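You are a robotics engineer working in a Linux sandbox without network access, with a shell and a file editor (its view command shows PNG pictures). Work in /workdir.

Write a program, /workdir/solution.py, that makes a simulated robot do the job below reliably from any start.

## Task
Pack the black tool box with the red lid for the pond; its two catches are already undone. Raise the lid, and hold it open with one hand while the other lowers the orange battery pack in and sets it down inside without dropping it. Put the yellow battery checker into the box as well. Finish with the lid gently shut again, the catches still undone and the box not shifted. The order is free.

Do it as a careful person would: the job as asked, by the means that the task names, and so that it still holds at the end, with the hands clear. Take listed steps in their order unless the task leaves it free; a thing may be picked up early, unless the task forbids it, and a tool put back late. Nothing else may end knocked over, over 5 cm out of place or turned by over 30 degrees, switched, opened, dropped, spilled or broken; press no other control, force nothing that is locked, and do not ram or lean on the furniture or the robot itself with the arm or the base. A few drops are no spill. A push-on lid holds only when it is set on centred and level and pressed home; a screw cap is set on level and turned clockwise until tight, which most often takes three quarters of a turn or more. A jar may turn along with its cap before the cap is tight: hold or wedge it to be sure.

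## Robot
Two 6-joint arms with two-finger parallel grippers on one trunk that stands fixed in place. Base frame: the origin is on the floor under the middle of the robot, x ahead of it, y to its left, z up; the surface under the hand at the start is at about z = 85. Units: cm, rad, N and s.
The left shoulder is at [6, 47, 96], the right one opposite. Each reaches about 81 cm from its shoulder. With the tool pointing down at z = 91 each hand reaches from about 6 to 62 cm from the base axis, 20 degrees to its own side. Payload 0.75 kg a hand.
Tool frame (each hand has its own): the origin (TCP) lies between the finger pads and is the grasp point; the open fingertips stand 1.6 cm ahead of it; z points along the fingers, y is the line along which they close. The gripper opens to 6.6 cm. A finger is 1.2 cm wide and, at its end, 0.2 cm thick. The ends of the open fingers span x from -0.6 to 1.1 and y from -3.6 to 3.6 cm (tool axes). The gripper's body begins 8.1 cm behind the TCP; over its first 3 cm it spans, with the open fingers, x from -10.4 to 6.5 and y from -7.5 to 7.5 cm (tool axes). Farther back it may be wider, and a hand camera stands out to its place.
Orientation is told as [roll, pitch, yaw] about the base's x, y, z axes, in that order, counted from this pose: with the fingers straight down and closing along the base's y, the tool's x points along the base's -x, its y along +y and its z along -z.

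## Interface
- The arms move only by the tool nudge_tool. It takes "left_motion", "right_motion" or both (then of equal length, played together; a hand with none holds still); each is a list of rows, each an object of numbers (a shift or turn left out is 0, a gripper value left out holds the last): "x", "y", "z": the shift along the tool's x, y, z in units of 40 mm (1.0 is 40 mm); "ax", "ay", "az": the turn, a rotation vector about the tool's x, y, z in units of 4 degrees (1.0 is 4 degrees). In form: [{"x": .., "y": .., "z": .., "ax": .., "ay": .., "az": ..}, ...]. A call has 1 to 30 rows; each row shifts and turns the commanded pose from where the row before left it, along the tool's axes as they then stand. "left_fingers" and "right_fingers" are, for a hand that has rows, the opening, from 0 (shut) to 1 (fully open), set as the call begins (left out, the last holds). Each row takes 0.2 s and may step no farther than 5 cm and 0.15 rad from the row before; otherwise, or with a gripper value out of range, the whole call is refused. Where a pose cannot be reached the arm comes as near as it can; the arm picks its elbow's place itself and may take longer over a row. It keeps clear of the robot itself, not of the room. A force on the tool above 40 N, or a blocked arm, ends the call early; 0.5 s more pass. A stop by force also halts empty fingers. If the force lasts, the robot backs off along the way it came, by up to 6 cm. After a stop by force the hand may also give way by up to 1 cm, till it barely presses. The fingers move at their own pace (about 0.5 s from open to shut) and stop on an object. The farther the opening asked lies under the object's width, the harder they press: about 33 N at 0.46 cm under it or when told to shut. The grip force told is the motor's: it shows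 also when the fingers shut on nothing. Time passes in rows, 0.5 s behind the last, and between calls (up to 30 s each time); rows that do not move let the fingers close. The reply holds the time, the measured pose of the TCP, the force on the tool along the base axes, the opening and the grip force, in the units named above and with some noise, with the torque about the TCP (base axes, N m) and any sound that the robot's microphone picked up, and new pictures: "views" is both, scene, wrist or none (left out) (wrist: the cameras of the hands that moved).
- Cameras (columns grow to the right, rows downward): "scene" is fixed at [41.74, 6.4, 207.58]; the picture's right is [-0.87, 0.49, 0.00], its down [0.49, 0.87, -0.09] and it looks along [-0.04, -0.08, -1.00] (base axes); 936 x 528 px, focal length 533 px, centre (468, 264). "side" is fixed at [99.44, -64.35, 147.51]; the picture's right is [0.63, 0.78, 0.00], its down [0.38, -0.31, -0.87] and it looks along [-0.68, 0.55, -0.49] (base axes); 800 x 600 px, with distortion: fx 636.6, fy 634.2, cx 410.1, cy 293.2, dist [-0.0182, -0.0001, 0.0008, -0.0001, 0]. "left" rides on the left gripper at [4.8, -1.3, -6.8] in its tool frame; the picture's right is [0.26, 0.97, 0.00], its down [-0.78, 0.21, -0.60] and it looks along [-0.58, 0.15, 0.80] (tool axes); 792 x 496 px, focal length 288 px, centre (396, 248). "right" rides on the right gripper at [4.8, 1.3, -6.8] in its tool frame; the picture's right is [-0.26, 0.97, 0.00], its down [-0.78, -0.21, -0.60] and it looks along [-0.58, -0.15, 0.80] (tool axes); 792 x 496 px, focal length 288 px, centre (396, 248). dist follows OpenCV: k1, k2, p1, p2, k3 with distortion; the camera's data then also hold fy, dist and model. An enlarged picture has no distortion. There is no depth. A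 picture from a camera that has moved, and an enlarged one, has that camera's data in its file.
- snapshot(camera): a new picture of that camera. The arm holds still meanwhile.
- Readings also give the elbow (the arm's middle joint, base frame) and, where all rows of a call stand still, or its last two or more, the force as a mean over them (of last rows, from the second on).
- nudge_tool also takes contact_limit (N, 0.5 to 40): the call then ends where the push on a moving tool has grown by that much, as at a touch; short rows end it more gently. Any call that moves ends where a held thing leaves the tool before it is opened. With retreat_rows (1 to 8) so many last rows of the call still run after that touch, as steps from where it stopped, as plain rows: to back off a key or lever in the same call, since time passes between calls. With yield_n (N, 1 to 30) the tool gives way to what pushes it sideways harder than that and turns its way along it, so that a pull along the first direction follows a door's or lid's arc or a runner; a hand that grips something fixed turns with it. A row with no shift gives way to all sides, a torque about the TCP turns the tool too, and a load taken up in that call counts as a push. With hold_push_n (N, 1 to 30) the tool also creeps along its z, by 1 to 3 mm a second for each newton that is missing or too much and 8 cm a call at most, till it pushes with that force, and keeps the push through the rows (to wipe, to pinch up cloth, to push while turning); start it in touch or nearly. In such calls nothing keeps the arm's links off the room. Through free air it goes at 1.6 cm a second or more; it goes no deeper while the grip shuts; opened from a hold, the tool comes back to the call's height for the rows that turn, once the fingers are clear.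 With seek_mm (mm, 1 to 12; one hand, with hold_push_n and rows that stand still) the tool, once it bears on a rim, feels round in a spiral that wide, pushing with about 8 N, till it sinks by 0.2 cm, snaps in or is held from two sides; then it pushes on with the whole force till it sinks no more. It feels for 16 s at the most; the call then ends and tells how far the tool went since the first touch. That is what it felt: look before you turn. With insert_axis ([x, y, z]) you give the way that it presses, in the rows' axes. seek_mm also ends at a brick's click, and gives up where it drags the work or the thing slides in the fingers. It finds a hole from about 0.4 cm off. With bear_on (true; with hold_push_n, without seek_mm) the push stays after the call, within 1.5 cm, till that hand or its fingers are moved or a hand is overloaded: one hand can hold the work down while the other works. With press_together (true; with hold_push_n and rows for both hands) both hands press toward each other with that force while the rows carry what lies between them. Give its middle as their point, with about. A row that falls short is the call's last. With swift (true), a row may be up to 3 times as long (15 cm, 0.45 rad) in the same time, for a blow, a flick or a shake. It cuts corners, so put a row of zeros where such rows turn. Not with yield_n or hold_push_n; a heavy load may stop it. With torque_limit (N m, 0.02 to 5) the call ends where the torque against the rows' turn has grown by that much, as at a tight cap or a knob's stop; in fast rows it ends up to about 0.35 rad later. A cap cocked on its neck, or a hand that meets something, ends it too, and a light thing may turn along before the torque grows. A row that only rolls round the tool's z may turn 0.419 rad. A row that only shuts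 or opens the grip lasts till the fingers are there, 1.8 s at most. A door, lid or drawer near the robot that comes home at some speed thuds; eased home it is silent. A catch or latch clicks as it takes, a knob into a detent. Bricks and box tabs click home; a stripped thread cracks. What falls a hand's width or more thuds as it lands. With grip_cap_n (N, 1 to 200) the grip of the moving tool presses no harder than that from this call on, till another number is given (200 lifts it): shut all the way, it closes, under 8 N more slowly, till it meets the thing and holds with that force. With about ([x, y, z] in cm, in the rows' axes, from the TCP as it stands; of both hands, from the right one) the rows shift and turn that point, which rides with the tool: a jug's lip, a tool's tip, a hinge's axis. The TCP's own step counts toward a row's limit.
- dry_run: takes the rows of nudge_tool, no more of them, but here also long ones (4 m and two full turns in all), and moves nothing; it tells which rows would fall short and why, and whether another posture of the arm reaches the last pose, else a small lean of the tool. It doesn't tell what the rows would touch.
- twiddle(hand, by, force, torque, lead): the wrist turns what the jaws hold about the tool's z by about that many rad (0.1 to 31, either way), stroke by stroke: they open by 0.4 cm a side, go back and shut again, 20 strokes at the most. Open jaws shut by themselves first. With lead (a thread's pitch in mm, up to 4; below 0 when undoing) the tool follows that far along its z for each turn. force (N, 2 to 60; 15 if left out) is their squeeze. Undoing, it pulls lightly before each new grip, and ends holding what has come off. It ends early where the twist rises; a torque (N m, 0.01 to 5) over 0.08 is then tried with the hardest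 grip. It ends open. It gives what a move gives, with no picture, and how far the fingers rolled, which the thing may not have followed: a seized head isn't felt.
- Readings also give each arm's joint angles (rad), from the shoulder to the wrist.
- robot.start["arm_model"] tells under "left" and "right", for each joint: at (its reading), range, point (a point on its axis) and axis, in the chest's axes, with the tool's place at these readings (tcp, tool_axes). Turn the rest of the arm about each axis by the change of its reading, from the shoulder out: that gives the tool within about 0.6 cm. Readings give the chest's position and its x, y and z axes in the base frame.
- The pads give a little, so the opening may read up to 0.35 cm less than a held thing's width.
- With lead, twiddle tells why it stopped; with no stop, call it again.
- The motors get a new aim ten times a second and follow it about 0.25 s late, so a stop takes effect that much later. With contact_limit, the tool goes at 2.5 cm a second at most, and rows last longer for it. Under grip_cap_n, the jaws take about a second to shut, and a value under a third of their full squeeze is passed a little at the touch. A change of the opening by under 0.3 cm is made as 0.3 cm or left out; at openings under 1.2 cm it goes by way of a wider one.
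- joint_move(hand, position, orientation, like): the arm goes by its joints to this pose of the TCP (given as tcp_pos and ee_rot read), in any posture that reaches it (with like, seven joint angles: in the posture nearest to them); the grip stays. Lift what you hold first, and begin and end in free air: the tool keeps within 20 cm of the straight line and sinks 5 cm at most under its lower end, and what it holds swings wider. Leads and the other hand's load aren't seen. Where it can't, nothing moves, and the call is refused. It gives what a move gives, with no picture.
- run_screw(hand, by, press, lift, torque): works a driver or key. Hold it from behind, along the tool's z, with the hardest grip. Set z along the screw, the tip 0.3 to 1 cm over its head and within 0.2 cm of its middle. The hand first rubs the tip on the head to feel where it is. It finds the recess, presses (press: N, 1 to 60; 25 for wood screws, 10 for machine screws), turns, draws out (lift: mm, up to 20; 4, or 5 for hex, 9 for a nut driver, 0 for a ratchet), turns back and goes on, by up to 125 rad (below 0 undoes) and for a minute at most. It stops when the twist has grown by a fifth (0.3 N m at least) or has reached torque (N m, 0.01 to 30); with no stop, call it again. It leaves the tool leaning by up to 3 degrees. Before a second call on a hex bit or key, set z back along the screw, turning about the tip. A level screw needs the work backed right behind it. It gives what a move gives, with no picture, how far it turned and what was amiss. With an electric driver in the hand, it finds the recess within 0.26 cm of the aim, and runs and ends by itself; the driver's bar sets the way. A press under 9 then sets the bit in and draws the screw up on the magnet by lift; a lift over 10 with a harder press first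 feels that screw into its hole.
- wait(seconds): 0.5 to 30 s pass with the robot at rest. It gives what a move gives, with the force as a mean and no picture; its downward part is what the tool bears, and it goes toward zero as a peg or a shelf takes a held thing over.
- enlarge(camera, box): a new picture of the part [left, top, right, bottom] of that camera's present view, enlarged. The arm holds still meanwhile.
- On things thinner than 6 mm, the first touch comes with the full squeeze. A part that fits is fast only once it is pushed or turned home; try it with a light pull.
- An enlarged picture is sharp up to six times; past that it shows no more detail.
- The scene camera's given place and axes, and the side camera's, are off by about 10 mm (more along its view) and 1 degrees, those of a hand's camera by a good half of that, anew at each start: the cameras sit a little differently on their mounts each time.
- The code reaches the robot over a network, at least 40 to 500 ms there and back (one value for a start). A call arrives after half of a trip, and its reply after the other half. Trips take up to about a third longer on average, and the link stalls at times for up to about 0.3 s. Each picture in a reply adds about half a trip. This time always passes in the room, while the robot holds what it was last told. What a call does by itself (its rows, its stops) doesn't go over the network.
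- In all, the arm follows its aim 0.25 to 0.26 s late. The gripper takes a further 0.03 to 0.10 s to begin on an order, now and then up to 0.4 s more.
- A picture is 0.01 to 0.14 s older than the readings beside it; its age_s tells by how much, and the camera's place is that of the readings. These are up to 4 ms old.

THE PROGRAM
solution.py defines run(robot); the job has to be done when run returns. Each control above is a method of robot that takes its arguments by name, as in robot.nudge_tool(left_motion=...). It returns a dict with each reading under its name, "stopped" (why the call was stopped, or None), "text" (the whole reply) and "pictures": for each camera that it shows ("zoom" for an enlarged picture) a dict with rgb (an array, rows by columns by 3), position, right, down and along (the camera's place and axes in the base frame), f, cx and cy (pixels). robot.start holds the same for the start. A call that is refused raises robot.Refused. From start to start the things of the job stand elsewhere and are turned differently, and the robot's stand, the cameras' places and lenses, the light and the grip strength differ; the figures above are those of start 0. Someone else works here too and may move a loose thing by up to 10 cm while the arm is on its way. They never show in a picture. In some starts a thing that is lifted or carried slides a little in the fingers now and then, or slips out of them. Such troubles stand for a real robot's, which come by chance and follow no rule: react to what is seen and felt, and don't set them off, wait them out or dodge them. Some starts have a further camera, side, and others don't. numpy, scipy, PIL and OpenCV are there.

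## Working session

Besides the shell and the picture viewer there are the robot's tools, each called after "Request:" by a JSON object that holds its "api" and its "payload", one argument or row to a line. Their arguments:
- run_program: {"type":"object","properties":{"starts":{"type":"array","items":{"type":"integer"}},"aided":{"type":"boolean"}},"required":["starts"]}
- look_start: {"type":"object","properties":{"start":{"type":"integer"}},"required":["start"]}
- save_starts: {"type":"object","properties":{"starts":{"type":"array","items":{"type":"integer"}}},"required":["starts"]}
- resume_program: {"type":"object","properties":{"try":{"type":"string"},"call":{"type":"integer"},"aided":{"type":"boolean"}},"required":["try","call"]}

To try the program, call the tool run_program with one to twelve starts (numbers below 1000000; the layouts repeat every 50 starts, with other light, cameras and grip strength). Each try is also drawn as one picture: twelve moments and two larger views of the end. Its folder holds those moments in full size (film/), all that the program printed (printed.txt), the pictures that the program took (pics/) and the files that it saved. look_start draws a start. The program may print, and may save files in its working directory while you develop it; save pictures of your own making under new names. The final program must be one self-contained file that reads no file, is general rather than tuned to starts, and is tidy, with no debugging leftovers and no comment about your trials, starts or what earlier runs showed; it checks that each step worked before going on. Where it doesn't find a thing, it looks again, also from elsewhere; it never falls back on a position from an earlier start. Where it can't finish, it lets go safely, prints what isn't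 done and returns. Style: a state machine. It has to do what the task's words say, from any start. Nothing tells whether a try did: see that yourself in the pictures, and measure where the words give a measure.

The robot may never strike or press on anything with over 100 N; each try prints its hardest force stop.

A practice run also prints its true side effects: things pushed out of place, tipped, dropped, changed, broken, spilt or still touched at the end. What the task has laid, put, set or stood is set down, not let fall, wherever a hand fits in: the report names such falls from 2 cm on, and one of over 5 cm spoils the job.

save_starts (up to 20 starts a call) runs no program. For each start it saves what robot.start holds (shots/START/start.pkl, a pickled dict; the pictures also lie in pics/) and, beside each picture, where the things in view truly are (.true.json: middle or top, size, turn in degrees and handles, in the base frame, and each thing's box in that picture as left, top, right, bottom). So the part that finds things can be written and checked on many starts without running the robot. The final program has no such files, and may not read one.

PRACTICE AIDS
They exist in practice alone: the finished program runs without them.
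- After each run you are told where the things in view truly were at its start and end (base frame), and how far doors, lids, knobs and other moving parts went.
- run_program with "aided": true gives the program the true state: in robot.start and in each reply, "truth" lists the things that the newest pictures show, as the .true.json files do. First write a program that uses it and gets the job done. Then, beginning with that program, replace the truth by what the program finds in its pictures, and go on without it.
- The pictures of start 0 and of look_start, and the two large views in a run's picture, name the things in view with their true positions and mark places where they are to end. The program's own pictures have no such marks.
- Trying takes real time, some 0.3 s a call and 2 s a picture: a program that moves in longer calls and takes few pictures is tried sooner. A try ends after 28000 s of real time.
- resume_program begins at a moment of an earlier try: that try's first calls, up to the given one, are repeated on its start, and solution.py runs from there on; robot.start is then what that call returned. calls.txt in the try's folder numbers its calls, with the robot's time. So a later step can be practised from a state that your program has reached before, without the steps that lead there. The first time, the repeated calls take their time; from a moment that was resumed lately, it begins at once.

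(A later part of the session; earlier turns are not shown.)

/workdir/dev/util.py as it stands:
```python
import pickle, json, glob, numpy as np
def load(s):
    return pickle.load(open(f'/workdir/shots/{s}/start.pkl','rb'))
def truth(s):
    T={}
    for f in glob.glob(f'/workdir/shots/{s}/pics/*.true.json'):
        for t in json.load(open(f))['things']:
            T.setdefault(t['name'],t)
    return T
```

```bash
cd /workdir; cat dev/p5_arm.py dev/p6_plan.py
```

```text
# ---------------------------------------------------------------- moving

class Trouble(Exception):
    """A step didn't work."""


def read_pose(reply, hand):
    roll, pitch, yaw = reply[hand + "_ee_rot"]
    return frame(rot(2, yaw) @ rot(1, pitch) @ rot(0, roll) @ np.diag([-1.0, 1, -1]), reply[hand + "_tcp_pos"])


class Arm:
    """One arm, steered in true angles: its readings plus the errors that the belief holds."""

    FRICTION = np.radians([0.15, 0.8, 0.42, 0.1, 0.25, 0.15])

    def __init__(self, robot, belief, hand):
        self.robot, self.belief, self.hand = robot, belief, hand
        self.kin = Kinematics(robot.start, hand)
        self.side = np.sign(self.kin.shoulder[1])
        self.readings = self.kin.from_readings(robot.start[hand + "_joint angles"])
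        self.take(robot.start)
        self.mount = inv(read_pose(robot.start, hand)) @ View(robot.start["pictures"][hand]).pose
        self.rest()
        self.home = self.readings.copy()
        self.load = None

    def take(self, reply):
        before, self.readings = self.readings, self.kin.from_readings(reply[self.hand + "_joint angles"])
        self.measured, self.width = read_pose(reply, self.hand), reply[self.hand + "_width"]
        self.belief.fade(self.hand + " play", np.full(6, np.exp(-np.abs(self.readings - before).max() / 0.8)))

    def rest(self):
        """Take the command to be where the arm stands."""
        self.command, self.aim = self.measured, self.readings
        self.lead, self.drag = np.zeros(6), np.zeros(6)

    def error(self):
        return self.belief[self.hand + " offsets"] + self.belief[self.hand + " play"]

    @property
    def q(self):
        return self.readings + self.error()

    @property
    def pose(self):
        return self.kin.forward(self.q)

    def angles_for(self, poses):
        return self.kin.inverse(poses, np.sign(self.readings[4]))

    def balls(self):
        return hand_balls(self.kin, self.q, self.width)

    def eye(self):
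        """The camera's pose in the tool's frame."""
        return self.mount @ twist(self.belief[self.hand + " mount"])

    def camera(self, view):
        """The true pose of the camera when it took this picture."""
        return self.kin.forward(view.readings + self.error()) @ self.eye()

    def look(self, picture=None):
        view = View(picture or self.robot.snapshot(camera=self.hand)["pictures"][self.hand])
        view.readings = self.angles_for(view.pose @ inv(self.mount))
        view.camera = lambda: self.camera(view)
        for hull in finger_hulls(self.width):
            view.cover(apply(inv(self.eye()), hull))
        return view

    def send(self, poses, step, pause=0, fingers=None, **options):
        """Command the poses in rows of at most step cm."""
        rows, ends, last = [], [], self.command
        for pose in poses:
            length, turn = gap(last, pose)
            count, first = max(1, int(np.ceil(max(length / step, turn / min(0.13, 0.06 * step))))), last
            for k in range(1, count + 1):
                end = blend(first, pose, k / count)
                v = untwist(inv(last) @ end)
                rows.append(dict(zip(("ax", "ay", "az", "x", "y", "z"),
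                                     map(float, np.concatenate([np.degrees(v[:3]), v[3:]]) / 4))))
                ends.append(last := end)
        rows, ends = rows + [{}] * pause, ends + [last] * pause
        if fingers is not None:
            options[self.hand + "_fingers"] = float(np.clip(fingers / FULL_OPENING, 0, 1))
        for k in range(0, len(rows), 30):
            reply = self.robot.nudge_tool(**{self.hand + "_motion": rows[k:k + 30]}, **options)
            self.take(reply)
            self.command = ends[min(k + 30, len(ends)) - 1]
            length, turn = gap(self.command, self.measured)
            if reply["stopped"] or length > 4.5 or turn > 0.2:
                self.rest()
                raise Trouble(f"the {self.hand} arm stopped: {reply['stopped'] or 'it fell short'}")

    def follow(self, path, step=3.0, **options):
        """Go along true angles, leading each joint by its friction in the direction that it moves."""
        commands = []
        for aim in np.asarray(path) - self.error() + self.lead:
            self.drag, self.aim = np.clip(self.drag + (aim - self.aim) / 0.0015, -1, 1), aim
            commands.append(aim + self.FRICTION * self.drag)
        self.send(self.kin.forward(np.array(commands)), step, **options)

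    def catch_up(self, q, gain=1.0):
        """Lead the joints by what they lag behind the true angles q."""
        self.lead = np.clip(self.lead + gain * (q - self.q), -0.06, 0.06)

    def settle(self, q, within=0.15, tries=5):
        """Take up the joints' lag until the tool stands at the true angles q."""
        for _ in range(tries):
            length, turn = gap(self.pose, self.kin.forward(q))
            if length < within and turn < 0.02:
                break
            self.catch_up(q)
            self.follow([q], pause=1)

    def glide(self, pose, step=1.0, within=0.15, **options):
        """Go straight to a true pose."""
        first = self.pose
        length, turn = gap(first, pose)
        count = int(max(length / step, turn / 0.06)) + 1
        path = self.angles_for(np.array([blend(first, pose, k / count) for k in range(1, count + 1)]))
        self.follow(path, 1.3 * step, **options)
        self.settle(path[-1], within)

    def grip(self, opening, cap=200):
        self.send([], 1, pause=4, fingers=opening, grip_cap_n=cap)
# ---------------------------------------------------------------- planning

CLUTTER_TOP = BENCH_Z + 13.5


def outside(a, b):
    """Signed distance from a prism, given the signed distances from its side and from its ends."""
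    return np.hypot(np.maximum(a, 0), np.maximum(b, 0)) + np.minimum(np.maximum(a, b), 0)


def block_distance(p, block):
    d = np.abs(p - block.mean(0)) - (block[1] - block[0]) / 2
    return outside(outside(d[..., 0], d[..., 1]), d[..., 2])


def tub_distance(p, block, plate):
    """Distance from the four walls of a block and from its plate at the height plate."""
    d = np.abs(p - block.mean(0)) - (block[1] - block[0]) / 2
    ring = outside(d[..., 0], d[..., 1])
    walls = outside(np.abs(ring + WALL / 2) - WALL / 2, d[..., 2])
    return walls if plate is None else np.minimum(walls, outside(ring, np.abs(p[..., 2] - plate) - WALL / 2))


def ball_gaps(centres, radii, others, other_radii):
    """For each ball, the gap to the nearest of the others."""
    square = (centres ** 2).sum(-1)[..., None] - 2 * centres @ others.T + (others ** 2).sum(-1)
    return (np.sqrt(np.maximum(square, 0)) - other_radii).min(-1) - radii


class Room:
    """What an arm keeps clear of: the box with its lid at an angle, and balls over other things."""

    def __init__(self, box, angle, balls=(), clutter=None):
        self.box, self.angle, self.balls, self.clutter = box, angle, list(balls), clutter

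    def body_gaps(self, centres, radii):
        p = apply(inv(self.box), centres)
        p[..., 1] = np.abs(p[..., 1])
        return np.minimum(tub_distance(p, BODY, None), block_distance(p, CATCHES[1])) - radii

    def lid_gaps(self, centres, radii):
        p = apply(inv(self.box @ lid_swing(self.angle)), centres)
        return np.minimum.reduce([tub_distance(p, LID, LID_TOP - WALL / 2), block_distance(p, LID_FRONT),
                                  block_distance(p, HANDLE)]) - radii

    def gaps(self, centres, radii):
        gaps = np.minimum(self.body_gaps(centres, radii), self.lid_gaps(centres, radii))
        for others in self.balls:
            gaps = np.minimum(gaps, ball_gaps(centres, radii, *others))
        return gaps

    def bench_gaps(self, centres, radii):
        """Gaps to the bench and to whatever else stands on it."""
        gaps = centres[..., 2] - BENCH_Z
        if self.clutter is not None:
            gaps = np.minimum(gaps, outside(self.clutter(centres), centres[..., 2] - CLUTTER_TOP))
        return gaps - radii


def optimise(score, low, high, first=1500, rounds=14, seeds=(), batch=240):
    """A good point of a score that takes many points at once, and its score."""
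    rng = np.random.default_rng(0)
    low, high = np.array(low, float), np.array(high, float)
    xs = np.vstack([rng.uniform(low, high, (first, len(low))), *seeds])
    values = score(xs)
    for k in range(rounds):
        keep = np.argsort(-values)[:max(2, int(30 * 0.75 ** k))]
        xs, values = xs[keep], values[keep]
        shape = (len(xs), batch // len(xs), len(low))
        steps = 0.15 * 0.82 ** k * (high - low) * rng.normal(size=shape) * (rng.random(shape) < 0.5)
        steps[:, 0] = 0
        trials = np.clip(xs[:, None] + steps, low, high)
        results = score(trials.reshape(-1, len(low))).reshape(shape[:2])
        xs, values = trials[np.arange(len(xs)), results.argmax(1)], results.max(1)
    return xs[values.argmax()], values.max()


ANGLES = np.radians(np.arange(0, 101, 5))
STANDOFF = 5.0


def lid_grips():
    """Ways to pinch the lid: what is pinched, its thickness, the opening to come with, the tool's pose."""
    def tip_at(r, point):
        return [frame(r @ rot(2, flip), point) @ shift(x=-0.3, z=-TIP) for flip in (0, np.pi)]

    for lean in np.radians(np.arange(-60, 61, 10)):
        for cock in np.radians([-30, -22, -11, 0, 11, 22, 30]):
            r = rot(1, cock) @ pointing(np.pi / 2, np.pi / 2 - lean)
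            middle = np.array([0, -3.5 * np.sin(lean), BAR[:, 2].mean()])
            for pose in tip_at(r, middle + (1.2 - 0.55 * abs(cock)) * r[:, 2]):
                yield "bar", 1.74, 5.0 - 2.2 * abs(cock), pose
    for swivel in np.radians([-42, -30, -15, 0, 15, 30, 42]):
        tips = [HALF_DEPTH + 0.3 + 0.5 * abs(np.sin(swivel)), 1.9 * np.sin(swivel), LIP[:, 2].mean()]
        for pose in tip_at(pointing(np.pi + swivel, 0, np.pi / 2), tips):
            yield "lip", 0.9, 3.6, pose
    for end in (-1, 1):
        for x in (-2.0, 1.0, 4.0):
            for dip in np.radians([-35, -50, -65, -80]):
                for pose in tip_at(pointing(np.pi, dip), [x, end * (HALF_LENGTH - WALL / 2), RIM + 2.8]):
                    yield "side", WALL, 4.0, pose
        for swivel in np.radians([0, 15, 30, 45]):
            tips = [HALF_DEPTH - WALL / 2, end * (16.2 - 2.6 * np.tan(swivel)), RIM + 2.6]
            for pose in tip_at(pointing(-end * np.pi / 2, swivel - np.pi / 2), tips):
                yield "front", WALL, 4.0, pose


class Hold:
    """One arm's pinch on the lid. At each of ANGLES: the arm's angles q, whether it can be there (ok),
    whether it can also come and go there (door), and how near its limits it is (strain)."""

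    def __init__(self, hand, kin, box, bend, part, thickness, opening, grip):
        self.hand, self.bend, self.part = hand, bend, part
        self.thickness, self.opening, self.grip = thickness, opening, grip
        q = kin.inverse(box @ lid_swing(ANGLES) @ grip @ shift(z=-np.array([0, STANDOFF]))[:, None], bend)
        self.q, slack, self.worth = q[0], kin.slack(q), 0
        if slack[0].max() < 0:
            return
        self.centres, self.radii = hand_balls(kin, q, opening)
        room = Room(box, ANGLES)
        gaps = np.minimum(room.body_gaps(self.centres, self.radii), room.bench_gaps(self.centres, self.radii))
        gaps[..., :FINGERS_FROM] = np.minimum(gaps, room.lid_gaps(self.centres, self.radii) + 0.8)[..., :FINGERS_FROM]
        if part == "lip":
            gaps[..., FINGERS_FROM:] += 4.0
        gaps, pace = gaps.min(-1), np.abs(np.gradient(self.q, axis=0)).max(-1)
        fine = (slack > 0) & (gaps > 1.2) & (pace < 0.3)
        self.ok, self.door = fine[0], fine.all(0) & (np.abs(q[0] - q[1]).max(-1) < 0.9)
        cock = abs(grip[2, 1]) if part == "bar" else 0
        self.strain = (np.clip(1 - slack[0] / 0.15, 0, 1) + np.clip(1 - (gaps[0] - 1.2) / 1.5, 0, 1)
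                       + np.clip(pace / 0.15 - 1, 0, 1) + 1.5 * cock + 0.4 * (bend < 0))
        first = np.cumsum(np.diff(self.ok, prepend=False))
        for stretch in np.unique(first[self.door]):
            within = first == stretch
            self.worth = max(self.worth, (1 - 0.15 * self.strain)[within].sum() + 8 * (self.door & within)[0])


class LidWays:
    """The ways to move the lid, as a graph. A state is a hold at one of ANGLES, or the shut lid with no hand on it."""

    GRASP_COST = {"bar": 1.0, "lip": 1.2, "side": 1.0, "front": 1.2}

    def __init__(self, arms, box):
        groups = {}
        for hand, arm in arms.items():
            for hold in (Hold(hand, arm.kin, box, bend, *grip) for grip in lid_grips() for bend in (1, -1)):
                if hold.worth:
                    groups.setdefault((hand, hold.part, hold.grip[1, 3] > 0), []).append(hold)
        self.holds = [hold for group in groups.values() for hold in sorted(group, key=lambda h: -h.worth)[:6]]
        n = len(ANGLES)
        self.shut = n * len(self.holds)
        self.edges = []
        for i, a in enumerate(self.holds):
            for k in np.flatnonzero(a.ok[1:] & a.ok[:-1]):
                self.edges.append((i * n + k, i * n + k + 1, 0.01 + 0.03 * a.strain[k:k + 2].sum()))
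            if a.door[0]:
                self.edges.append((self.shut, i * n, self.GRASP_COST[a.part] / 2 + 0.2 * a.strain[0]))
            for j, b in enumerate(self.holds[:i]):
                for k in np.flatnonzero(a.door & b.door) if a.hand != b.hand else ():
                    gap = ball_gaps(a.centres[:, k], a.radii, b.centres[:, k].reshape(-1, 3), np.tile(b.radii, 2)).min()
                    if gap > 2:
                        cost = (self.GRASP_COST[a.part] + self.GRASP_COST[b.part]) / 2
                        self.edges.append((i * n + k, j * n + k, cost + 0.3 * (a.strain[k] + b.strain[k]) + 2 / gap))

    def parts(self, state):
        """A state's hold and the number of its angle."""
        return (None, 0) if state == self.shut else (self.holds[state // len(ANGLES)], state % len(ANGLES))

    def costs_from(self, state, busy=None):
        """The cost of getting to each state, and each one's forerunner, with the hand busy left out."""
        edges = [e for e in self.edges if not any(s != self.shut and self.parts(s)[0].hand == busy for s in e[:2])]
        a, b, cost = np.array(edges).reshape(-1, 3).T
        graph = csr_matrix((cost, (a.astype(int), b.astype(int))), (self.shut + 1,) * 2)
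        return dijkstra(graph, False, state, return_predecessors=True)

    def way(self, start, goal, busy=None):
        costs, before = self.costs_from(goal, busy)
        if not np.isfinite(costs[start]):
            raise Trouble("no way to move the lid")
        states = [start]
        while states[-1] != goal:
            states.append(before[states[-1]])
        return states


def grasp_on(size, tilt):
    """The tool's pose in a block's frame, closing across its y, tilted about that line."""
    tilt = np.asarray(tilt, float)
    tips = max(0.7, size[2] / 2 - 0.5) + 0.5 * np.abs(np.sin(tilt))
    return shift(z=tips) @ frame(pointing(0 * tilt, np.pi / 2 - tilt)) @ shift(x=-0.3, z=-TIP)


def cover_balls(size):
    """Balls that cover a block which stands on its frame's origin."""
    counts = np.ceil(np.array(size) / 3.05).astype(int)
    cell = size / counts
    centres = (np.indices(counts).reshape(3, -1).T + 0.5) * cell - [size[0] / 2, size[1] / 2, 0]
    return centres, np.full(len(centres), 0.42 * np.linalg.norm(cell))


TILTS = np.linspace(-0.7, 0.7, 15)


def plan_stow(kin, room, size, tilts=TILTS, worth=np.full(len(TILTS), 9.0)):
    """A way down into the box for a block: its poses from the floor up, the grasp's tilt, the gap on the way.
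    worth tells how well the block can be picked up at each of the tilts."""
    load, load_radii = cover_balls(size)
    rise = np.array([0, 2.5, 5, 7.5, 10, 12.5, 15.5])
    early, late = np.clip((rise - 1) / 6.5, 0, 1), np.clip((rise - 7.5) / 8, 0, 1)

    def way(xs):
        x, y, yaw, lean = (xs[:, k, None] + early * xs[:, k + 4, None] + late * xs[:, k + 8, None] for k in range(4))
        poses = room.box @ frame(rot(2, yaw) @ rot(1, xs[:, 3, None] - lean), np.stack([x, y, FLOOR + rise + 0 * x], -1))
        return poses, kin.inverse(poses @ grasp_on(size, xs[:, 3, None]))

    def score(xs):
        poses, q = way(xs)
        value = np.minimum(2.5 + 20 * kin.slack(q).min(-1), 10 - 12 * np.abs(np.diff(q, axis=1)).max((1, 2)))
        value = np.minimum(value, np.interp(xs[:, 3], tilts, worth) + 0.5)
        near = value > np.sort(value)[-min(len(xs), 400)] - 1e-9
        centres, radii = hand_balls(kin, q[near], min(FULL_OPENING, size[1] + 2.0))
        gaps = np.minimum(room.gaps(centres, radii).min(-1), room.gaps(apply(poses[near], load), load_radii).min(-1) + 0.5)
        low = centres[:, 0, :FINGERS_FROM, 2] - radii[:FINGERS_FROM] - BENCH_Z - FLOOR
        value[near] = np.minimum(value[near], np.minimum(gaps.min(-1), low.min(-1) + 0.5))
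        value -= 0.01 * np.linalg.norm(poses[:, 0, :3, 3] - kin.shoulder, axis=1) - 0.5
        return np.where(near, value, value - 20) - 0.02 * np.abs(xs[:, 4:] * [1, 1, 8, 8, 0.5, 0.5, 4, 4]).sum(1)

    best, value = optimise(score, [-6, -16, -3.3, tilts[0], -4, -4, -0.4, -0.3, -10, -10, -0.5, -0.5],
                           [6, 16, 3.3, tilts[-1], 4, 4, 0.4, 0.3, 10, 10, 0.5, 0.5])
    return way(best[None])[0][0], best[3], value


def plan_route(kin, room, start, goal, width, load=None, margin=4.0):
    """Joint angles that lead from start to goal well clear of the room; near the ends less will do."""
    s = np.linspace(0, 1, 29)[:, None]
    bumps = np.sin(np.pi * s * [1, 2, 3]) / [1, 1.6, 3]

    def way(xs):
        return start + s * (goal - start) + bumps @ xs.reshape(-1, 3, 6)

    def gaps_at(q):
        centres, radii = hand_balls(kin, q, width)
        tool = kin.forward(q)
        if load is not None:
            centres, radii = np.concatenate([centres, apply(tool, load[0])], -2), np.concatenate([radii, load[1]])
        own = np.linalg.norm(centres - kin.shoulder + [0, 0, 4], axis=-1) - radii - 8
        low = room.bench_gaps(centres, radii) + 1.5
        own[..., len(PALM):FINGERS_FROM] = low[..., FINGERS_FROM - 4:FINGERS_FROM] = np.inf
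        return np.stack([np.minimum(room.gaps(centres, radii), own).min(-1), low.min(-1)], -1), tool[..., :3, 3]

    end_gaps, end_places = gaps_at(np.array([start, goal]))
    slack = kin.slack if start[4] * goal[4] > 0 else kin.leeway
    least_slack = min(0, slack(start), slack(goal)) - 0.02

    def lack(xs):
        q = way(xs)
        gaps, places = gaps_at(q)
        steps = np.linalg.norm(np.diff(places, axis=1), axis=-1) + 8 * np.abs(np.diff(q, axis=1)).max(-1)
        gone = np.concatenate([np.zeros((len(xs), 1)), np.cumsum(steps, 1)], 1)[..., None]
        wanted = np.minimum(margin, np.minimum(end_gaps[0] + 0.12 * gone, end_gaps[1] + 0.12 * (gone[:, -1:] - gone)) - 0.3)
        short = np.maximum((wanted - gaps).max(-1), 30 * (least_slack - slack(q))).clip(0)
        return short.max(1), short.mean(1), gone[:, -1, 0], gaps[..., 0].min(1)

    def score(xs):
        worst, mean, length, _ = lack(xs)
        return -worst - mean - 0.01 * length

    best = np.zeros(18)
    if lack(best[None])[0][0] > 0:
        reach = np.tile([0.6, 0.8, 0.8, 1.0, 0.8, 0.8], 3)
        seeds = np.random.default_rng(0).normal(size=(150, 18)) * reach * np.repeat([0.4, 0.1, 0.0], 6)
        best, _ = optimise(score, -reach, reach, 30, 9, [seeds], 100)
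    worst, _, _, least = lack(best[None])
    if worst[0] > 0.5 and least[0] < min(1.5, end_gaps[:, 0].min() - 0.5):
        raise Trouble("no clear way for the arm")
    return way(best)[0]


def plan_looks(arm, room, point, near, far, count):
    """Postures, unlike each other, from which the hand's camera sees a point well."""
    rng = np.random.default_rng(0)
    n = 3000
    ray = np.column_stack([rng.uniform(-0.35, 0.35, n), rng.uniform(-0.55, -0.35, n), np.ones(n)])
    seen = apply(arm.mount, ray / np.linalg.norm(ray, axis=1)[:, None] * rng.uniform(near, far, (n, 1)))
    r = pointing(rng.uniform(-np.pi, np.pi, n), rng.uniform(0.3, np.pi / 2, n), rng.uniform(-np.pi, np.pi, n))
    q = arm.kin.inverse(frame(r, point - (r @ seen[..., None])[..., 0]))
    q = q[(arm.kin.slack(q) > 0.1) & (np.abs(q[:, 3]) < 1.6) & (np.abs(q[:, 5]) < 2.3)]
    centres, radii = hand_balls(arm.kin, q, FULL_OPENING)
    q = q[np.minimum(room.gaps(centres, radii), room.bench_gaps(centres, radii) + 10 * (radii > 4.4)).min(-1) > 7]
    chosen = []
    while len(q) and len(chosen) < count:
        unlike = np.min([np.linalg.norm(q - c, axis=1) for c in chosen], 0) if chosen else -np.abs(q - arm.q).max(1)
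        chosen.append(q[unlike.argmax()])
    return chosen


# The tool at a grasp, just short of it, and where it first looks from.
BACK = shift(z=np.array([0, -6.0, -12.0]))


def plan_picks(kin, room, pose, size, tilts):
    """For each tilt, the best turn of the block's frame (it is the same turned end for end) and its gap."""
    rolls = np.radians([0, -8, 8, -16, 16])
    turns = frame(rot(2, np.array([0, np.pi]))[:, None] @ rot(0, rolls)).reshape(-1, 4, 4)
    middle = shift(z=size[2] / 2)
    turns = middle @ turns @ inv(middle)
    tools = pose @ turns @ grasp_on(size, tilts)[:, None]
    q = kin.inverse(np.concatenate([tools @ BACK[:, None, None], [shift(z=8) @ tools]]))
    centres, radii = hand_balls(kin, q, FULL_OPENING)
    low = centres[0, ..., :FINGERS_FROM, 2] - radii[:FINGERS_FROM] - pose[2, 3]
    gaps = room.gaps(centres, radii)
    if pose[2, 3] > BENCH_Z + RIM:
        gaps[..., FINGERS_FROM:] += 2.5
    value = np.minimum.reduce([gaps.min((0, 3)), low.min(-1) + 1.0, 2.5 + 20 * kin.slack(q).min(0),
                               10 - 10 * 0.6 * np.abs(q - q[0]).max((0, 3))]).clip(max=3.5)
    value += 0.1 * (room.bench_gaps(centres, radii)[..., :len(PALM)].min((0, 3)).clip(-6, 2) - 2)
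    value -= 3 * np.abs(np.tile(rolls, 2))
    return turns[value.argmax(1)], value.max(1)
```

```bash
cd /workdir; cat dev/p7_job.py; cat dev/debug.py
```

```text
# ---------------------------------------------------------------- the job

class Thing:
    """A loose block. size is as it rests now, level the height of what it rests on. While an arm
    carries it, its entry in the belief tells how it has slid and turned between the fingers."""

    def __init__(self, belief, name, size, tint):
        self.belief, self.name, self.size, self.tint = belief, name, np.array(size), tint
        self.level, self.found, self.packed = 0.0, False, False
        self.carrier, self.tilt = None, 0.0

    @property
    def pose(self):
        return self.belief.place(self.name) @ shift(z=self.level)

    @property
    def grasp(self):
        """The pose of the tool that carries it, in its own frame."""
        x, z, turn = self.belief[self.name]
        return grasp_on(self.size, self.tilt) @ shift(z=TIP - 0.5) @ frame(rot(1, turn), [x, 0, z + 0.5 - TIP])

    def rests(self):
        """Its sizes on each of its faces, with the narrower side across."""
        return [np.append(np.sort(np.delete(self.size, k))[::-1], self.size[k]) for k in (2, 1, 0)]

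    def balls(self, pose=None):
        centres, radii = cover_balls(self.size)
        return apply(self.pose if pose is None else pose, centres), radii


class Job:
    """The state machine: each state is a method that gives the next one."""

    def __init__(self, robot):
        self.robot, self.belief = robot, Belief()
        self.arms = {hand: Arm(robot, self.belief, hand) for hand in ("left", "right")}
        self.things = [Thing(self.belief, "pack", [5.8, 2.8, 5.1], orangeness),
                       Thing(self.belief, "checker", [8.4, 5.2, 2.4], yellowness)]
        self.clutter = self.ways = self.lid_state = None
        self.thing = self.placer = self.goal = None

    def run(self):
        state = self.survey
        while state:
            state = state()

    # ---- looking

    def other(self, arm):
        return next(a for a in self.arms.values() if a is not arm)

    def mask_arms(self, view, arms):
        for arm in arms:
            centres, radii = arm.balls()
            view.cover_balls(apply(inv(view.camera()), centres), radii + 1.0)
        return view

    def hand_view(self, arm):
        return self.mask_arms(arm.look(), [self.other(arm)])

    def scene_view(self, picture=None, around=None):
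        """A picture of the fixed camera, whole or enlarged around some points."""
        if around is not None:
            whole = self.scene_view(self.robot.start["pictures"]["scene"])
            pixels, size = whole.project(apply(inv(whole.camera()), around)), whole.free.shape[::-1]
            frame_box = np.concatenate([np.clip(pixels.min(0) - 20, 0, size), np.clip(pixels.max(0) + 20, 0, size)])
            picture = self.robot.enlarge(camera="scene", box=[int(c) for c in frame_box])["pictures"]["zoom"]
        view = View(picture or self.robot.snapshot(camera="scene")["pictures"]["scene"])
        view.camera = lambda: view.pose @ twist(self.belief["scene"])
        return self.mask_arms(view, self.arms.values())

    def see_lid(self, view):
        return self.belief.observe(view, redness(view), lid_edges,
                                   lambda: inv(view.camera()) @ self.belief.place("lid"), 0.03, 0.4).good

    def see_lid_from_above(self):
        return self.see_lid(self.scene_view(around=apply(self.belief.place("lid"), corners(LID))))

    def front_of(self, view):
        return frontness(view, inv(view.camera()) @ self.belief.place("box"))

    def level_under(self, view, pixel):
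        """The height of what a thing seen at this pixel rests on: the shut lid, the box's floor or the bench."""
        camera, box = view.camera(), inv(self.belief.place("box"))
        level = LID_TOP if self.belief["lid"][0] < 0.1 else FLOOR
        point = apply(box, view.on_level(pixel, BENCH_Z + level + 2, camera))[0]
        return level if (np.abs(point[:2]) < [HALF_DEPTH, HALF_LENGTH]).all() else 0.0

    def spot(self, thing, view, least=0.45):
        """Look for a thing anywhere in a picture; gives how well the best patch matched."""
        image, camera, best = thing.tint(view), view.camera(), (least,)
        for threshold in (0.55, 0.7, 0.85, 1.0):
            for hull, area in blobs((image > threshold) & (view.free > 0), 3, 3):
                level = self.level_under(view, hull.mean(0))
                point = view.on_level(hull.mean(0), BENCH_Z + level + 2, camera)[0]
                scale = view.f / max(apply(inv(camera), point[None])[0, 2], 1)
                if not 5 < area / scale ** 2 < 150 or min(np.linalg.norm(point - a.kin.shoulder) for a in self.arms.values()) > 80:
                    continue
                strength = view.sample(image, 0.8 * hull + 0.2 * hull.mean(0))
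                for k, size in enumerate(thing.rests()):
                    match, place = match_block(view, camera, hull, size, BENCH_Z + level)
                    match -= 0.06 * (k > 0) + 0.6 * max(0, 0.95 - np.percentile(strength, 75))
                    best = max(best, (match, place, size, level, view.f / scale), key=lambda b: b[0])
        if len(best) == 1:
            return 0.0
        match, place, thing.size, thing.level, distance = best
        self.belief.restart(thing.name, place, [0.6 + 0.01 * distance] * 2 + [0.15])
        thing.found = True
        return match

    def see_thing(self, thing, view):
        """Find a thing in a picture and measure its pose."""
        return self.spot(thing, view, 0.6) > 0 and self.belief.observe(
            view, thing.tint(view), block_edges(thing.size), lambda: inv(view.camera()) @ thing.pose, 0.1, 0.6).good

    def see_load(self, arm, thing):
        """Measure how the thing sits between the fingers."""
        view = arm.look()
        self.belief.loosen(thing.name, [0.5, 0.5, 0.15])
        good = self.belief.observe(view, thing.tint(view), block_edges(thing.size),
                                   lambda: inv(thing.grasp @ arm.eye()), 0.1, 0.5, 15).good
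        arm.load = thing.balls(inv(thing.grasp))
        return good

    # ---- moving

    def room(self, arm, but=None):
        balls = [self.other(arm).balls()]
        balls += [t.balls() for t in self.things if t.found and t.carrier is None and t is not but]
        return Room(self.belief.place("box"), self.belief["lid"][0], balls, self.clutter)

    def travel(self, arm, q, opening=None, margin=4.0, but=None):
        width = max(arm.width, opening or 0)
        path = plan_route(arm.kin, self.room(arm, but), arm.q, q, width, arm.load, margin)
        arm.lead *= 0.5
        arm.follow(path[1:], 3.0 if arm.load is None else 2.2, pause=1, fingers=opening)

    def park(self, arm):
        if np.abs(arm.readings - arm.home).max() > 0.1:
            self.travel(arm, arm.home + arm.error())

    # ---- the lid

    @property
    def hold(self):
        return self.ways.parts(self.lid_state)[0]

    def pinch(self, hold):
        """Bring a free hand to the lid and close it there."""
        arm = self.arms[hold.hand]

        def target(back):
            return self.belief.place("lid") @ hold.grip @ shift(z=-back)

        q = arm.kin.inverse(target(STANDOFF), hold.bend)
        self.travel(arm, q, hold.opening)
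        arm.settle(q, 0.4)
        if not self.see_lid(self.hand_view(arm)):
            self.see_lid_from_above()
        arm.glide(target(2.0), within=0.25)
        self.see_lid(self.hand_view(arm))
        arm.glide(target(0), 0.7)
        arm.grip(0)
        if abs(arm.width - hold.thickness) > 0.45:
            raise Trouble(f"the {arm.hand} hand missed the lid's {hold.part}")

    def unpinch(self, hold):
        arm = self.arms[hold.hand]
        arm.grip(hold.opening)
        arm.glide(arm.pose @ shift(z=-STANDOFF), within=1.0)

    def swing(self, hold, angle):
        """Turn the held lid to an angle in stages, each of which brings the box back to where it first stood."""
        self.park(self.other(self.arms[hold.hand]))
        stages = int(np.ceil(abs(angle - self.belief["lid"][0]) / 0.45 - 0.1))
        for to in np.linspace(self.belief["lid"][0], angle, stages + 1)[1:]:
            self.turn_lid(hold, to)
        for _ in range(3 if angle == 0 else 1):
            if self.box_error() < (0.25 if angle == 0 else 0.6) and abs(self.belief["lid"][0] - angle) < (0.012 if angle == 0 else 0.06):
                break
            self.turn_lid(hold, angle)

    def box_error(self):
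        return np.linalg.norm(self.belief["box"][:2] - self.belief["origin"][:2])

    def turn_lid(self, hold, angle):
        arm, belief = self.arms[hold.hand], self.belief
        first, box = belief["lid"][0], belief.place("box")
        grip = inv(belief.place("lid")) @ arm.pose
        count = int(abs(angle - first) / 0.18) + 1
        for parts in np.linspace(0, 1, 4 * count + 1)[1:].reshape(count, 4):
            boxes = np.array([blend(box, belief.place("origin"), part) for part in parts])
            angles = first + parts * (angle - first)
            path = arm.angles_for(boxes @ lid_swing(angles) @ grip)
            arm.follow(path, 0.5 if angles[-1] < 0.1 else 1.3)
            arm.catch_up(path[-1], 0.7)
            if arm.width < hold.thickness / 2:
                raise Trouble("the lid slipped away")
        arm.settle(path[-1], 0.2, 2)
        belief["box"][:] = belief["origin"]
        belief["lid"][0] = angle
        belief.loosen("box", [0.4, 0.4, 0.015])
        belief.loosen("lid", [0.03])
        self.see_lid_from_above()

    def move_lid(self, goal):
        """Take the lid to a state of the graph."""
        busy = next((arm.hand for arm in self.arms.values() if arm.load is not None), None)
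        states = self.ways.way(self.lid_state, goal, busy)
        for state, after in zip(states[1:], states[2:] + [None]):
            (old, _), (new, k) = self.ways.parts(self.lid_state), self.ways.parts(state)
            if new is not old:
                if new is not None:
                    self.pinch(new)
                if old is not None:
                    self.unpinch(old)
                    self.belief.loosen("box", [0.3, 0.3, 0.01])
                    self.belief.loosen("lid", [0.02])
                    self.see_lid_from_above()
            elif after is None or self.ways.parts(after)[0] is not new:
                self.swing(new, ANGLES[k])
            else:
                continue
            self.lid_state = state

    # ---- states

    def survey(self):
        """Find the box and measure it with both hands' cameras, which also measures the arms' errors."""
        belief = self.belief
        for arm in self.arms.values():
            view = View(self.robot.start["pictures"][arm.hand])
            belief.observe(view, darkness(view), finger_edges(arm.width), lambda: inv(arm.eye()), 0.5, 0.6)
        view = self.scene_view(self.robot.start["pictures"]["scene"])
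        for place in find_boxes(view, view.camera()):
            belief.restart("box", place, [2, 2, 0.05])
            belief["box"][2] += np.pi * (self.front_of(view) < 0)
            if self.see_lid(view):
                break
        else:
            raise Trouble("the box isn't found")
        self.see_lid_from_above()
        for thing in self.things:
            self.spot(thing, view)
        bodies = [apply(belief.place("box"), corners(span(-11, 11, -21, 21, 0, 19)))]
        bodies += [apply(t.pose, corners(span(-5.5, 5.5, -4, 4, 0, 6))) for t in self.things if t.found]
        self.clutter = clutter_map(view, view.camera(), bodies)
        front = self.front_of(view)
        for arm in self.arms.values():
            top = apply(belief.place("box"), np.array([[0, 0, LID_TOP]]))[0]
            for q in plan_looks(arm, self.room(arm), top, 24, 40, 3):
                self.travel(arm, q, margin=7)
                view = self.hand_view(arm)
                if self.see_lid(view):
                    front += self.front_of(view)
            self.park(arm)
        belief["box"][2] += np.pi * (front < 0)
        belief.copy("box", "origin")
        self.ways = LidWays(self.arms, belief.place("box"))
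        self.lid_state = self.ways.shut
        return self.choose

    def options(self, thing, placer):
        """The cheapest state of the lid in which this arm can stow the thing, and its cost."""
        ways, best = self.ways, (np.inf, None)
        own = self.fetcher(thing) is placer
        costs = ways.costs_from(self.lid_state, None)[0] if own else ways.costs_from(ways.shut, placer.hand)[0] + 3
        costs = costs + 0.5 * ways.costs_from(ways.shut)[0]
        packed = [t.balls() for t in self.things if t.packed]
        for k in (16, 18, 20):
            states = [i * len(ANGLES) + k for i, hold in enumerate(ways.holds) if hold.hand != placer.hand]
            states = [state for state in states if np.isfinite(costs[state])]
            if not states:
                continue
            way, tilt, gap = plan_stow(placer.kin, Room(self.belief.place("origin"), ANGLES[k], packed), thing.size)
            centres, radii = hand_balls(placer.kin, placer.kin.inverse(way @ grasp_on(thing.size, tilt)), FULL_OPENING)
            for state in states:
                hold = ways.parts(state)[0]
                least = min(gap, ball_gaps(centres, radii, hold.centres[0, k], hold.radii).min() - 1)
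                cost = costs[state] + 0.3 * hold.strain[k] + 2 * max(0, 2.4 - least) ** 2
                if least > 0 and cost < best[0]:
                    best = (cost, state)
        return best

    def fetcher(self, thing):
        return min(self.arms.values(), key=lambda arm: np.linalg.norm(thing.pose[:3, 3] - arm.kin.shoulder))

    def choose(self):
        """Settle which thing comes next, which arm stows it and how the other holds the lid."""
        plans = []
        for thing in (t for t in self.things if not t.packed):
            placer = self.fetcher(thing)
            cost, goal = self.options(thing, placer)
            if cost > 5:
                rival = self.options(thing, self.other(placer))
                if rival[0] < cost:
                    (cost, goal), placer = rival, self.other(placer)
            if goal is None:
                raise Trouble(f"no way to stow the {thing.name}")
            plans.append((placer is self.fetcher(thing), cost, len(plans), thing, placer, goal))
        if not plans:
            return self.shut
        own, _, _, self.thing, self.placer, self.goal = min(plans)
        return self.open if own else self.pass_over

    def open(self):
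        self.move_lid(self.goal)
        return self.fetch if self.placer.load is None else self.stow

    def pick(self, arm, thing, tilt):
        """Take a thing up, with the tool tilted about the line along which it closes."""
        def grasp():
            turn, value = plan_picks(arm.kin, self.room(arm, thing), thing.pose, thing.size, np.array([tilt]))
            return thing.pose @ turn[0] @ grasp_on(thing.size, tilt)

        self.travel(arm, arm.kin.inverse(grasp() @ BACK[-1]), FULL_OPENING)
        for back in BACK[-2::-1]:
            self.see_thing(thing, self.hand_view(arm))
            arm.glide(grasp() @ back, 1.5)
        self.hand_view(arm)
        arm.grip(0)
        if abs(arm.width - thing.size[1]) > 0.6:
            raise Trouble(f"the {thing.name} isn't between the fingers")
        thing.carrier, thing.tilt = arm, tilt
        self.belief.restart(thing.name, [0, 0, 0], [0.2, 0.2, 0.02])
        arm.load = thing.balls(inv(thing.grasp))
        arm.glide(shift(z=8) @ arm.pose, 1.5, 2.0)
        self.see_load(arm, thing)

    def fetch(self):
        arm, thing = self.placer, self.thing
        self.spot(thing, self.scene_view())
        room = self.room(arm, thing)
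        worth = plan_picks(arm.kin, room, thing.pose, thing.size, TILTS)[1]
        room = Room(room.box, ANGLES[self.ways.parts(self.goal)[1]], room.balls)
        _, tilt, _ = plan_stow(arm.kin, room, thing.size, TILTS, worth)
        self.pick(arm, thing, tilt)
        return self.stow if self.lid_state == self.goal else self.open

    def set_down(self, arm, thing, pose):
        """Lower a thing from just over a pose until it bears on what is under it, and open the hand."""
        tool = pose @ thing.grasp
        arm.glide(shift(z=1.2) @ tool, 0.8, 0.25)
        arm.follow(arm.angles_for(shift(z=np.linspace(0.8, -0.8, 5)) @ tool), 0.5, pause=1)
        arm.grip(min(FULL_OPENING, thing.size[1] + 2.0))
        arm.load = thing.carrier = None
        thing.level = pose[2, 3] - BENCH_Z
        self.belief.restart(thing.name, [*pose[:2, 3], yaw_of(pose)], [0.6, 0.6, 0.06])

    def stow(self):
        arm, thing, belief = self.placer, self.thing, self.belief
        way, _, gap = plan_stow(arm.kin, self.room(arm), thing.size, np.array([thing.tilt]), [9.0])
        way, grasp = inv(belief.place("box")) @ way, grasp_on(thing.size, thing.tilt)
        q = arm.kin.inverse(belief.place("box") @ way[-1] @ grasp)
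        self.travel(arm, q)
        arm.settle(q, 0.4)
        self.see_load(arm, thing)
        for pose in way[-2:0:-1]:
            arm.glide(belief.place("box") @ pose @ grasp, 1.2, 0.5)
        self.see_load(arm, thing)
        self.set_down(arm, thing, belief.place("box") @ way[0])
        for pose in way[1:]:
            arm.glide(belief.place("box") @ pose @ grasp, 1.2, 0.7)
        self.see_thing(thing, self.hand_view(arm))
        thing.packed = True
        return self.choose

    def shut(self):
        self.move_lid(self.ways.shut)
        for arm in self.arms.values():
            self.park(arm)
        return None


def run(robot):
    Job(robot).run()
# ---- development wrapper
import pickle, time, traceback
np.set_printoptions(suppress=True,precision=2,linewidth=190)
LOG=open('log.txt','w'); DATA=[]; VIEWS=[]
def log(*a): print(*a,file=LOG,flush=True)
class Spy:
    def __init__(s,robot):
        s.r=robot; s.start=robot.start; s.Refused=robot.Refused; s.T={}; s.n=0; s.pics=0; s.note(robot.start); s.first=dict(s.T)
    def note(s,r):
        for t in r.get('truth',[]):
            o=s.T.get(t['name'])
            if o and t['name'] in NAMES.values() and t['foot_top_z'][0]<85.2 and o['foot_top_z'][0]<85.2 and np.linalg.norm(np.subtract(o['centre'],t['centre']))>.35: log('   MOVED',s.n,t['name'],o['centre'],o['yaw'],'->',t['centre'],t['yaw'])
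            s.T[t['name']]=t
        s.pics+=len(r.get('pictures') or {})
        if r.get('stopped'): log('   STOP',s.n,r['stopped'])
        for l in r.get('text','').split('\n'):
            if 'heard' in l: log('   HEARD',s.n,l)
    def __getattr__(s,k):
        def f(**kw):
            r=getattr(s.r,k)(**kw); s.n+=1; s.note(r); return r
        return f
    def tr(s):
        if 'tool box lid' not in s.T: return ''
        b=s.box(s.T); b0=s.box(s.first)
        return f"[lid {s.T['tool box lid']['now']} shift {b[:2]-b0[:2]} {np.degrees(wrap(b[2]-b0[2])):.1f}]"
    @staticmethod
    def box(T):
        L=T['tool box lid']; p=np.array(L['pivot']); ax=L['axis']; a=np.arctan2(ax[1],ax[0])+np.pi/2
        return np.array([p[0]+10.55*np.cos(a),p[1]+10.55*np.sin(a),a])
NAMES={'pack':'radio battery pack','checker':'battery checker'}
def traced(cls,name,info=lambda *a,**k:''):
    f=getattr(cls,name)
    def g(self,*a,**k):
        try: r=f(self,*a,**k)
        except Exception as e:
            log(f'#{SPY.n} {name} RAISES',e); raise
        t=info(self,r,*a,**k)
        if t is not None: log(f'#{SPY.n} {name}',t,SPY.tr())
        return r
    g.__name__=name
    setattr(cls,name,g)
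def bel(j):
    b=j.belief; d=b['box']-b['origin']
    return f"bel lid {np.degrees(b['lid'][0]):.1f} shift {d[:2]} {np.degrees(d[2]):.1f}"
def hs(h): return f"{h.hand[0]}{'+-'[h.bend<0]}{h.part}"
def th(t): 
    x=SPY.T.get(NAMES[t.name]); return f"{t.name} bel {t.belief[t.name][:2]} {np.degrees(t.belief[t.name][2]):.0f} "+(f"true {x['centre']} {x['yaw']} tilt {x['tilt']} foot {x['foot_top_z'][0]}" if x else '')
_obs=Belief.observe
def observe(self,view,image,edges,pose_of,*a,**k):
    g=pose_of(); f=_obs(self,view,image,edges,pose_of,*a,**k)
    log(f'      fit {SPY.n}',f.good,f.count,round(f.share,2),np.degrees(f.x[:3]).round(1),f.x[3:].round(1))
    FITS.append((SPY.n,view.rgb.astype(np.uint8),view.free.copy(),view.f,view.centre,g,f.pose,view.project(apply(f.pose,edges(inv(f.pose)[:3,3])[0])),f.good,edges is lid_edges))
    return f
FITS=[]; KEEP=True
Belief.observe=observe
_follow=Arm.follow
def follow(self,path,*a,**k):
    q0=self.readings.copy(); cmd=np.asarray(path)-self.error()+self.lead
    try: _follow(self,path,*a,**k)
    finally: DATA.append((SPY.n,self.hand,q0,cmd,self.readings.copy(),None,self.load is not None))
Arm.follow=follow
traced(Job,'survey',lambda j,r:f"box {j.belief['box']} "+(f"true {Spy.box(SPY.T)}" if SPY.T else '')+' off '+' '.join(str(np.degrees(a.error()).round(1)) for a in j.arms.values()))
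traced(Job,'choose',lambda j,r:f"{r.__name__} {j.thing.name} {j.placer.hand} {hs(j.ways.parts(j.goal)[0])} {j.ways.parts(j.goal)[1]*5}")
traced(Job,'pinch',lambda j,r,h:f"{hs(h)} w {j.arms[h.hand].width} err {untwist(inv(j.belief.place('lid')@h.grip)@j.arms[h.hand].pose)[3:]}")
traced(Job,'unpinch',lambda j,r,h:hs(h))
traced(Job,'turn_lid',lambda j,r,h,a:f"{hs(h)} {np.degrees(a):.0f} w {j.arms[h.hand].width} {bel(j)}")
traced(Job,'pick',lambda j,r,a,t,tilt:f"{a.hand} tilt {np.degrees(tilt):.0f} w {a.width} {th(t)}")
traced(Job,'set_down',lambda j,r,a,t,p:f"{a.hand} dz {(a.pose[2,3]-(p@grasp_on(t.size,t.tilt))[2,3]):.2f} {th(t)}")
traced(Job,'spot',lambda j,r,t,v,*a:f"{r:.2f} {t.size} {t.level} {th(t)}")
traced(Job,'see_thing',lambda j,r,t,v:f"{r} {th(t)}")
traced(Job,'see_load',lambda j,r,a,t:f"{r} {j.belief[t.name][:2]} {np.degrees(j.belief[t.name][2]):.0f} true tilt {SPY.T.get(NAMES[t.name],{}).get('tilt')}")
traced(Job,'stow',lambda j,r:th(j.thing))
traced(Job,'shut',lambda j,r:bel(j))
_stow=plan_stow
def plan_stow(*a,**k):
    r=_stow(*a,**k); log('      stow plan',round(np.degrees(a[1].angle)),'tilt',round(np.degrees(r[1])),'gap',round(r[2],2),(inv(a[1].box)@r[0][0])[:2,3]); return r
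def run(robot):
    global SPY
    SPY=Spy(robot); t0=time.time()
    try: Job(SPY).run()
    except Exception: log(traceback.format_exc()[-900:]); print('FAILED')
    log('calls',SPY.n,'pics',SPY.pics,'real',round(time.time()-t0),'cpu',round(time.process_time()))
    pickle.dump(DATA,open('data.pkl','wb'))
    if KEEP: pickle.dump(FITS,open('fits.pkl','wb'))
    for k,(n,rgb,free,f,c,g,p,uv,good,_) in enumerate(FITS):
        im=rgb[:,:,::-1].copy(); im[free==0,0]=140
        for u in uv:
            if abs(u).max()<5000: cv2.circle(im,(int(u[0]*16),int(u[1]*16)),20,(0,255,0) if good else (255,0,255),-1,cv2.LINE_AA,4)
        cv2.putText(im,str(n),(4,24),0,.8,(0,255,255),2); cv2.imwrite(f'fit_{n:03d}_{k:02d}.jpg',im)
```

```bash
cd /workdir; cat dev/lib.py dev/c6.py dev/mont.py; ls runs; cat shots/0/pics/*scene.true.json 2>/dev/null | head -c 4000; ls shots/0 shots/0/pics
```

```text
import os,pickle,glob
for f in sorted(glob.glob('/workdir/dev/p[0-9]_*.py')): exec(compile(open(f).read(),f,'exec'))
from util import *
from mont import mont
np.set_printoptions(suppress=True,precision=2,linewidth=170)
def tool_pose(r,h):
    a=r[h+'_ee_rot']; return frame(rot(2,a[2])@rot(1,a[1])@rot(0,a[0])@np.diag([-1.,1,-1]), r[h+'_tcp_pos'])
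def true_box(T):
    L=T['tool box lid']; piv=np.array(L['pivot']); hd=np.array(L['handles'][0])
    a=np.arctan2(hd[1]-piv[1],hd[0]-piv[0]); m=(piv+hd)/2
    return on_bench(m[0]-.28*np.cos(a),m[1]-.28*np.sin(a),a)
def draw(view,pose,edges,im=None,col=(0,255,0)):
    if im is None:
        im=view.rgb[:,:,::-1].astype(np.uint8).copy(); im[view.free==0,0]=120
    P,N=edges(inv(pose)[:3,3])
    for u in view.project(apply(pose,P)):
        if abs(u).max()<5000: cv2.circle(im,(int(u[0]*16),int(u[1]*16)),14,col,-1,cv2.LINE_AA,4)
    return im
import json
def pic(f):
    J=json.load(open(f.replace('.png','.json'))); J=J.get('camera_data',J)
    return dict(J,rgb=cv2.imread(f)[:,:,::-1].copy())
from lib import *
import types,time
for s in range(40):
    st=load(s); T=truth(s)
    j=Job(types.SimpleNamespace(start=st)); v=j.scene_view(st['pictures']['scene'])
    j.belief.restart('box',find_boxes(v,v.pose)[0],[2,2,.05]); o=f'{s}:'
    for t,n in zip(j.things,('radio battery pack','battery checker')):
        t0=time.time(); m=j.spot(t,v)
        e=np.linalg.norm(j.belief[t.name][:2]-T[n]['centre'][:2])
        o+=f" {m:.2f} e{e:.1f} y{np.degrees(wrap(j.belief[t.name][2]-np.radians(T[n]['yaw']),np.pi)):.0f} h{t.size[2]} L{t.level:.0f};"
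    print(o,'%.1fs'%(time.time()-t0),end='\n' if s%2 else '   |   ')
import sys,cv2,numpy as np
def mont(ims,cols,w,out='/workdir/dev/a.jpg'):
    ims=[cv2.imread(i) if isinstance(i,str) else i for i in ims]
    ims=[cv2.resize(i,(w,int(i.shape[0]*w/i.shape[1])),interpolation=cv2.INTER_AREA) for i in ims]
    rows=[]
    for k in range(0,len(ims),cols):
        r=ims[k:k+cols]; h=max(i.shape[0] for i in r)
        c=np.zeros((h,w*cols,3),np.uint8)
        for j,i in enumerate(r): c[:i.shape[0],j*w:(j+1)*w]=i
        rows.append(c)
    cv2.imwrite(out,np.vstack(rows),[1,88])
if __name__=='__main__':
    mont(sys.argv[3:],int(sys.argv[1]),int(sys.argv[2]))
003_start0
004_start10
005_start0
005_start10
006_start0
007_start10
008_start0
008_start10
{"time_s": 0.0, "things": [{"name": "tool box lid", "centre": [43.5, -10.4, 101.7], "handles": [[54.4, -9.9, 98.0]], "moves": "turns", "axis": [0.04, -1.0, 0.0], "pivot": [32.7, -10.9, 97.4], "now": -0.0, "shut_open": [0.0, 105.0], "box": [328, 139, 513, 357]}, {"name": "radio battery pack", "centre": [50.0, -43.3, 87.5], "size": [5.8, 2.8, 5.1], "yaw": 104.0, "tilt": 0, "foot_top_z": [85.0, 90.1], "box": [320, 128, 348, 158]}, {"name": "tool box", "centre": [43.7, -10.4, 91.1], "size": [40.0, 21.6, 12.3], "yaw": 93.0, "tilt": 0, "foot_top_z": [85.0, 97.3]}, {"name": "battery checker", "centre": [47.4, 34.3, 86.5], "size": [8.4, 5.2, 3.0], "yaw": 81.0, "tilt": 0, "foot_top_z": [85.0, 88.0], "box": [486, 417, 520, 461]}, {"name": "vice jaw", "centre": [28.0, -72.0, 92.0], "moves": "slides", "axis": [-1.0, 0.0, 0.0], "now": 0.0, "shut_open": [0.0, 8.0]}, {"name": "vice screw bar", "centre": [20.5, -72.0, 89.6], "handles": [[20.3, -72.0, 89.6]], "moves": "turns", "axis": [1.0, 0.0, 0.0], "pivot": [22.1, -72.0, 89.6], "now": 0.0, "shut_open":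 [0.0, 200.0], "box": [400, 0, 407, 8]}, {"name": "hull end cap", "centre": [58.5, 50.0, 85.8], "size": [12.4, 12.4, 1.7], "yaw": -90.0, "tilt": 0, "foot_top_z": [85.0, 86.7], "box": [464, 497, 520, 528]}, {"name": "deck hatch plate", "centre": [60.0, -46.0, 85.3], "size": [12.0, 7.0, 0.6], "yaw": -90.0, "tilt": 0, "foot_top_z": [85.0, 85.6], "box": [269, 127, 318, 185]}, {"name": "left tool box catch", "centre": [56.5, -21.0, 93.7], "handles": [[59.0, -20.9, 92.9]], "moves": "turns", "axis": [-0.04, 1.0, 0.0], "pivot": [54.6, -21.1, 94.6], "now": 100.0, "shut_open": [0.0, 100.0], "box": [332, 228, 356, 249]}, {"name": "brass nut", "centre": [60.2, -59.6, 86.6], "size": [1.1, 1.1, 0.5], "yaw": 2.0, "tilt": 0, "foot_top_z": [86.4, 86.9]}, {"name": "steel parts dish", "centre": [60.0, -63.0, 87.1], "size": [15.0, 14.6, 4.2], "yaw": -90.0, "tilt": 0, "foot_top_z": [85.0, 89.2], "box": [222, 57, 288, 120]}]}shots/0:
pics
start.pkl

shots/0/pics:
000_left.json
000_left.png
000_left.true.json
000_right.json
000_right.png
000_right.true.json
000_scene.json
000_scene.png
000_scene.true.json
000_side.json
000_side.png
000_side.true.json
```

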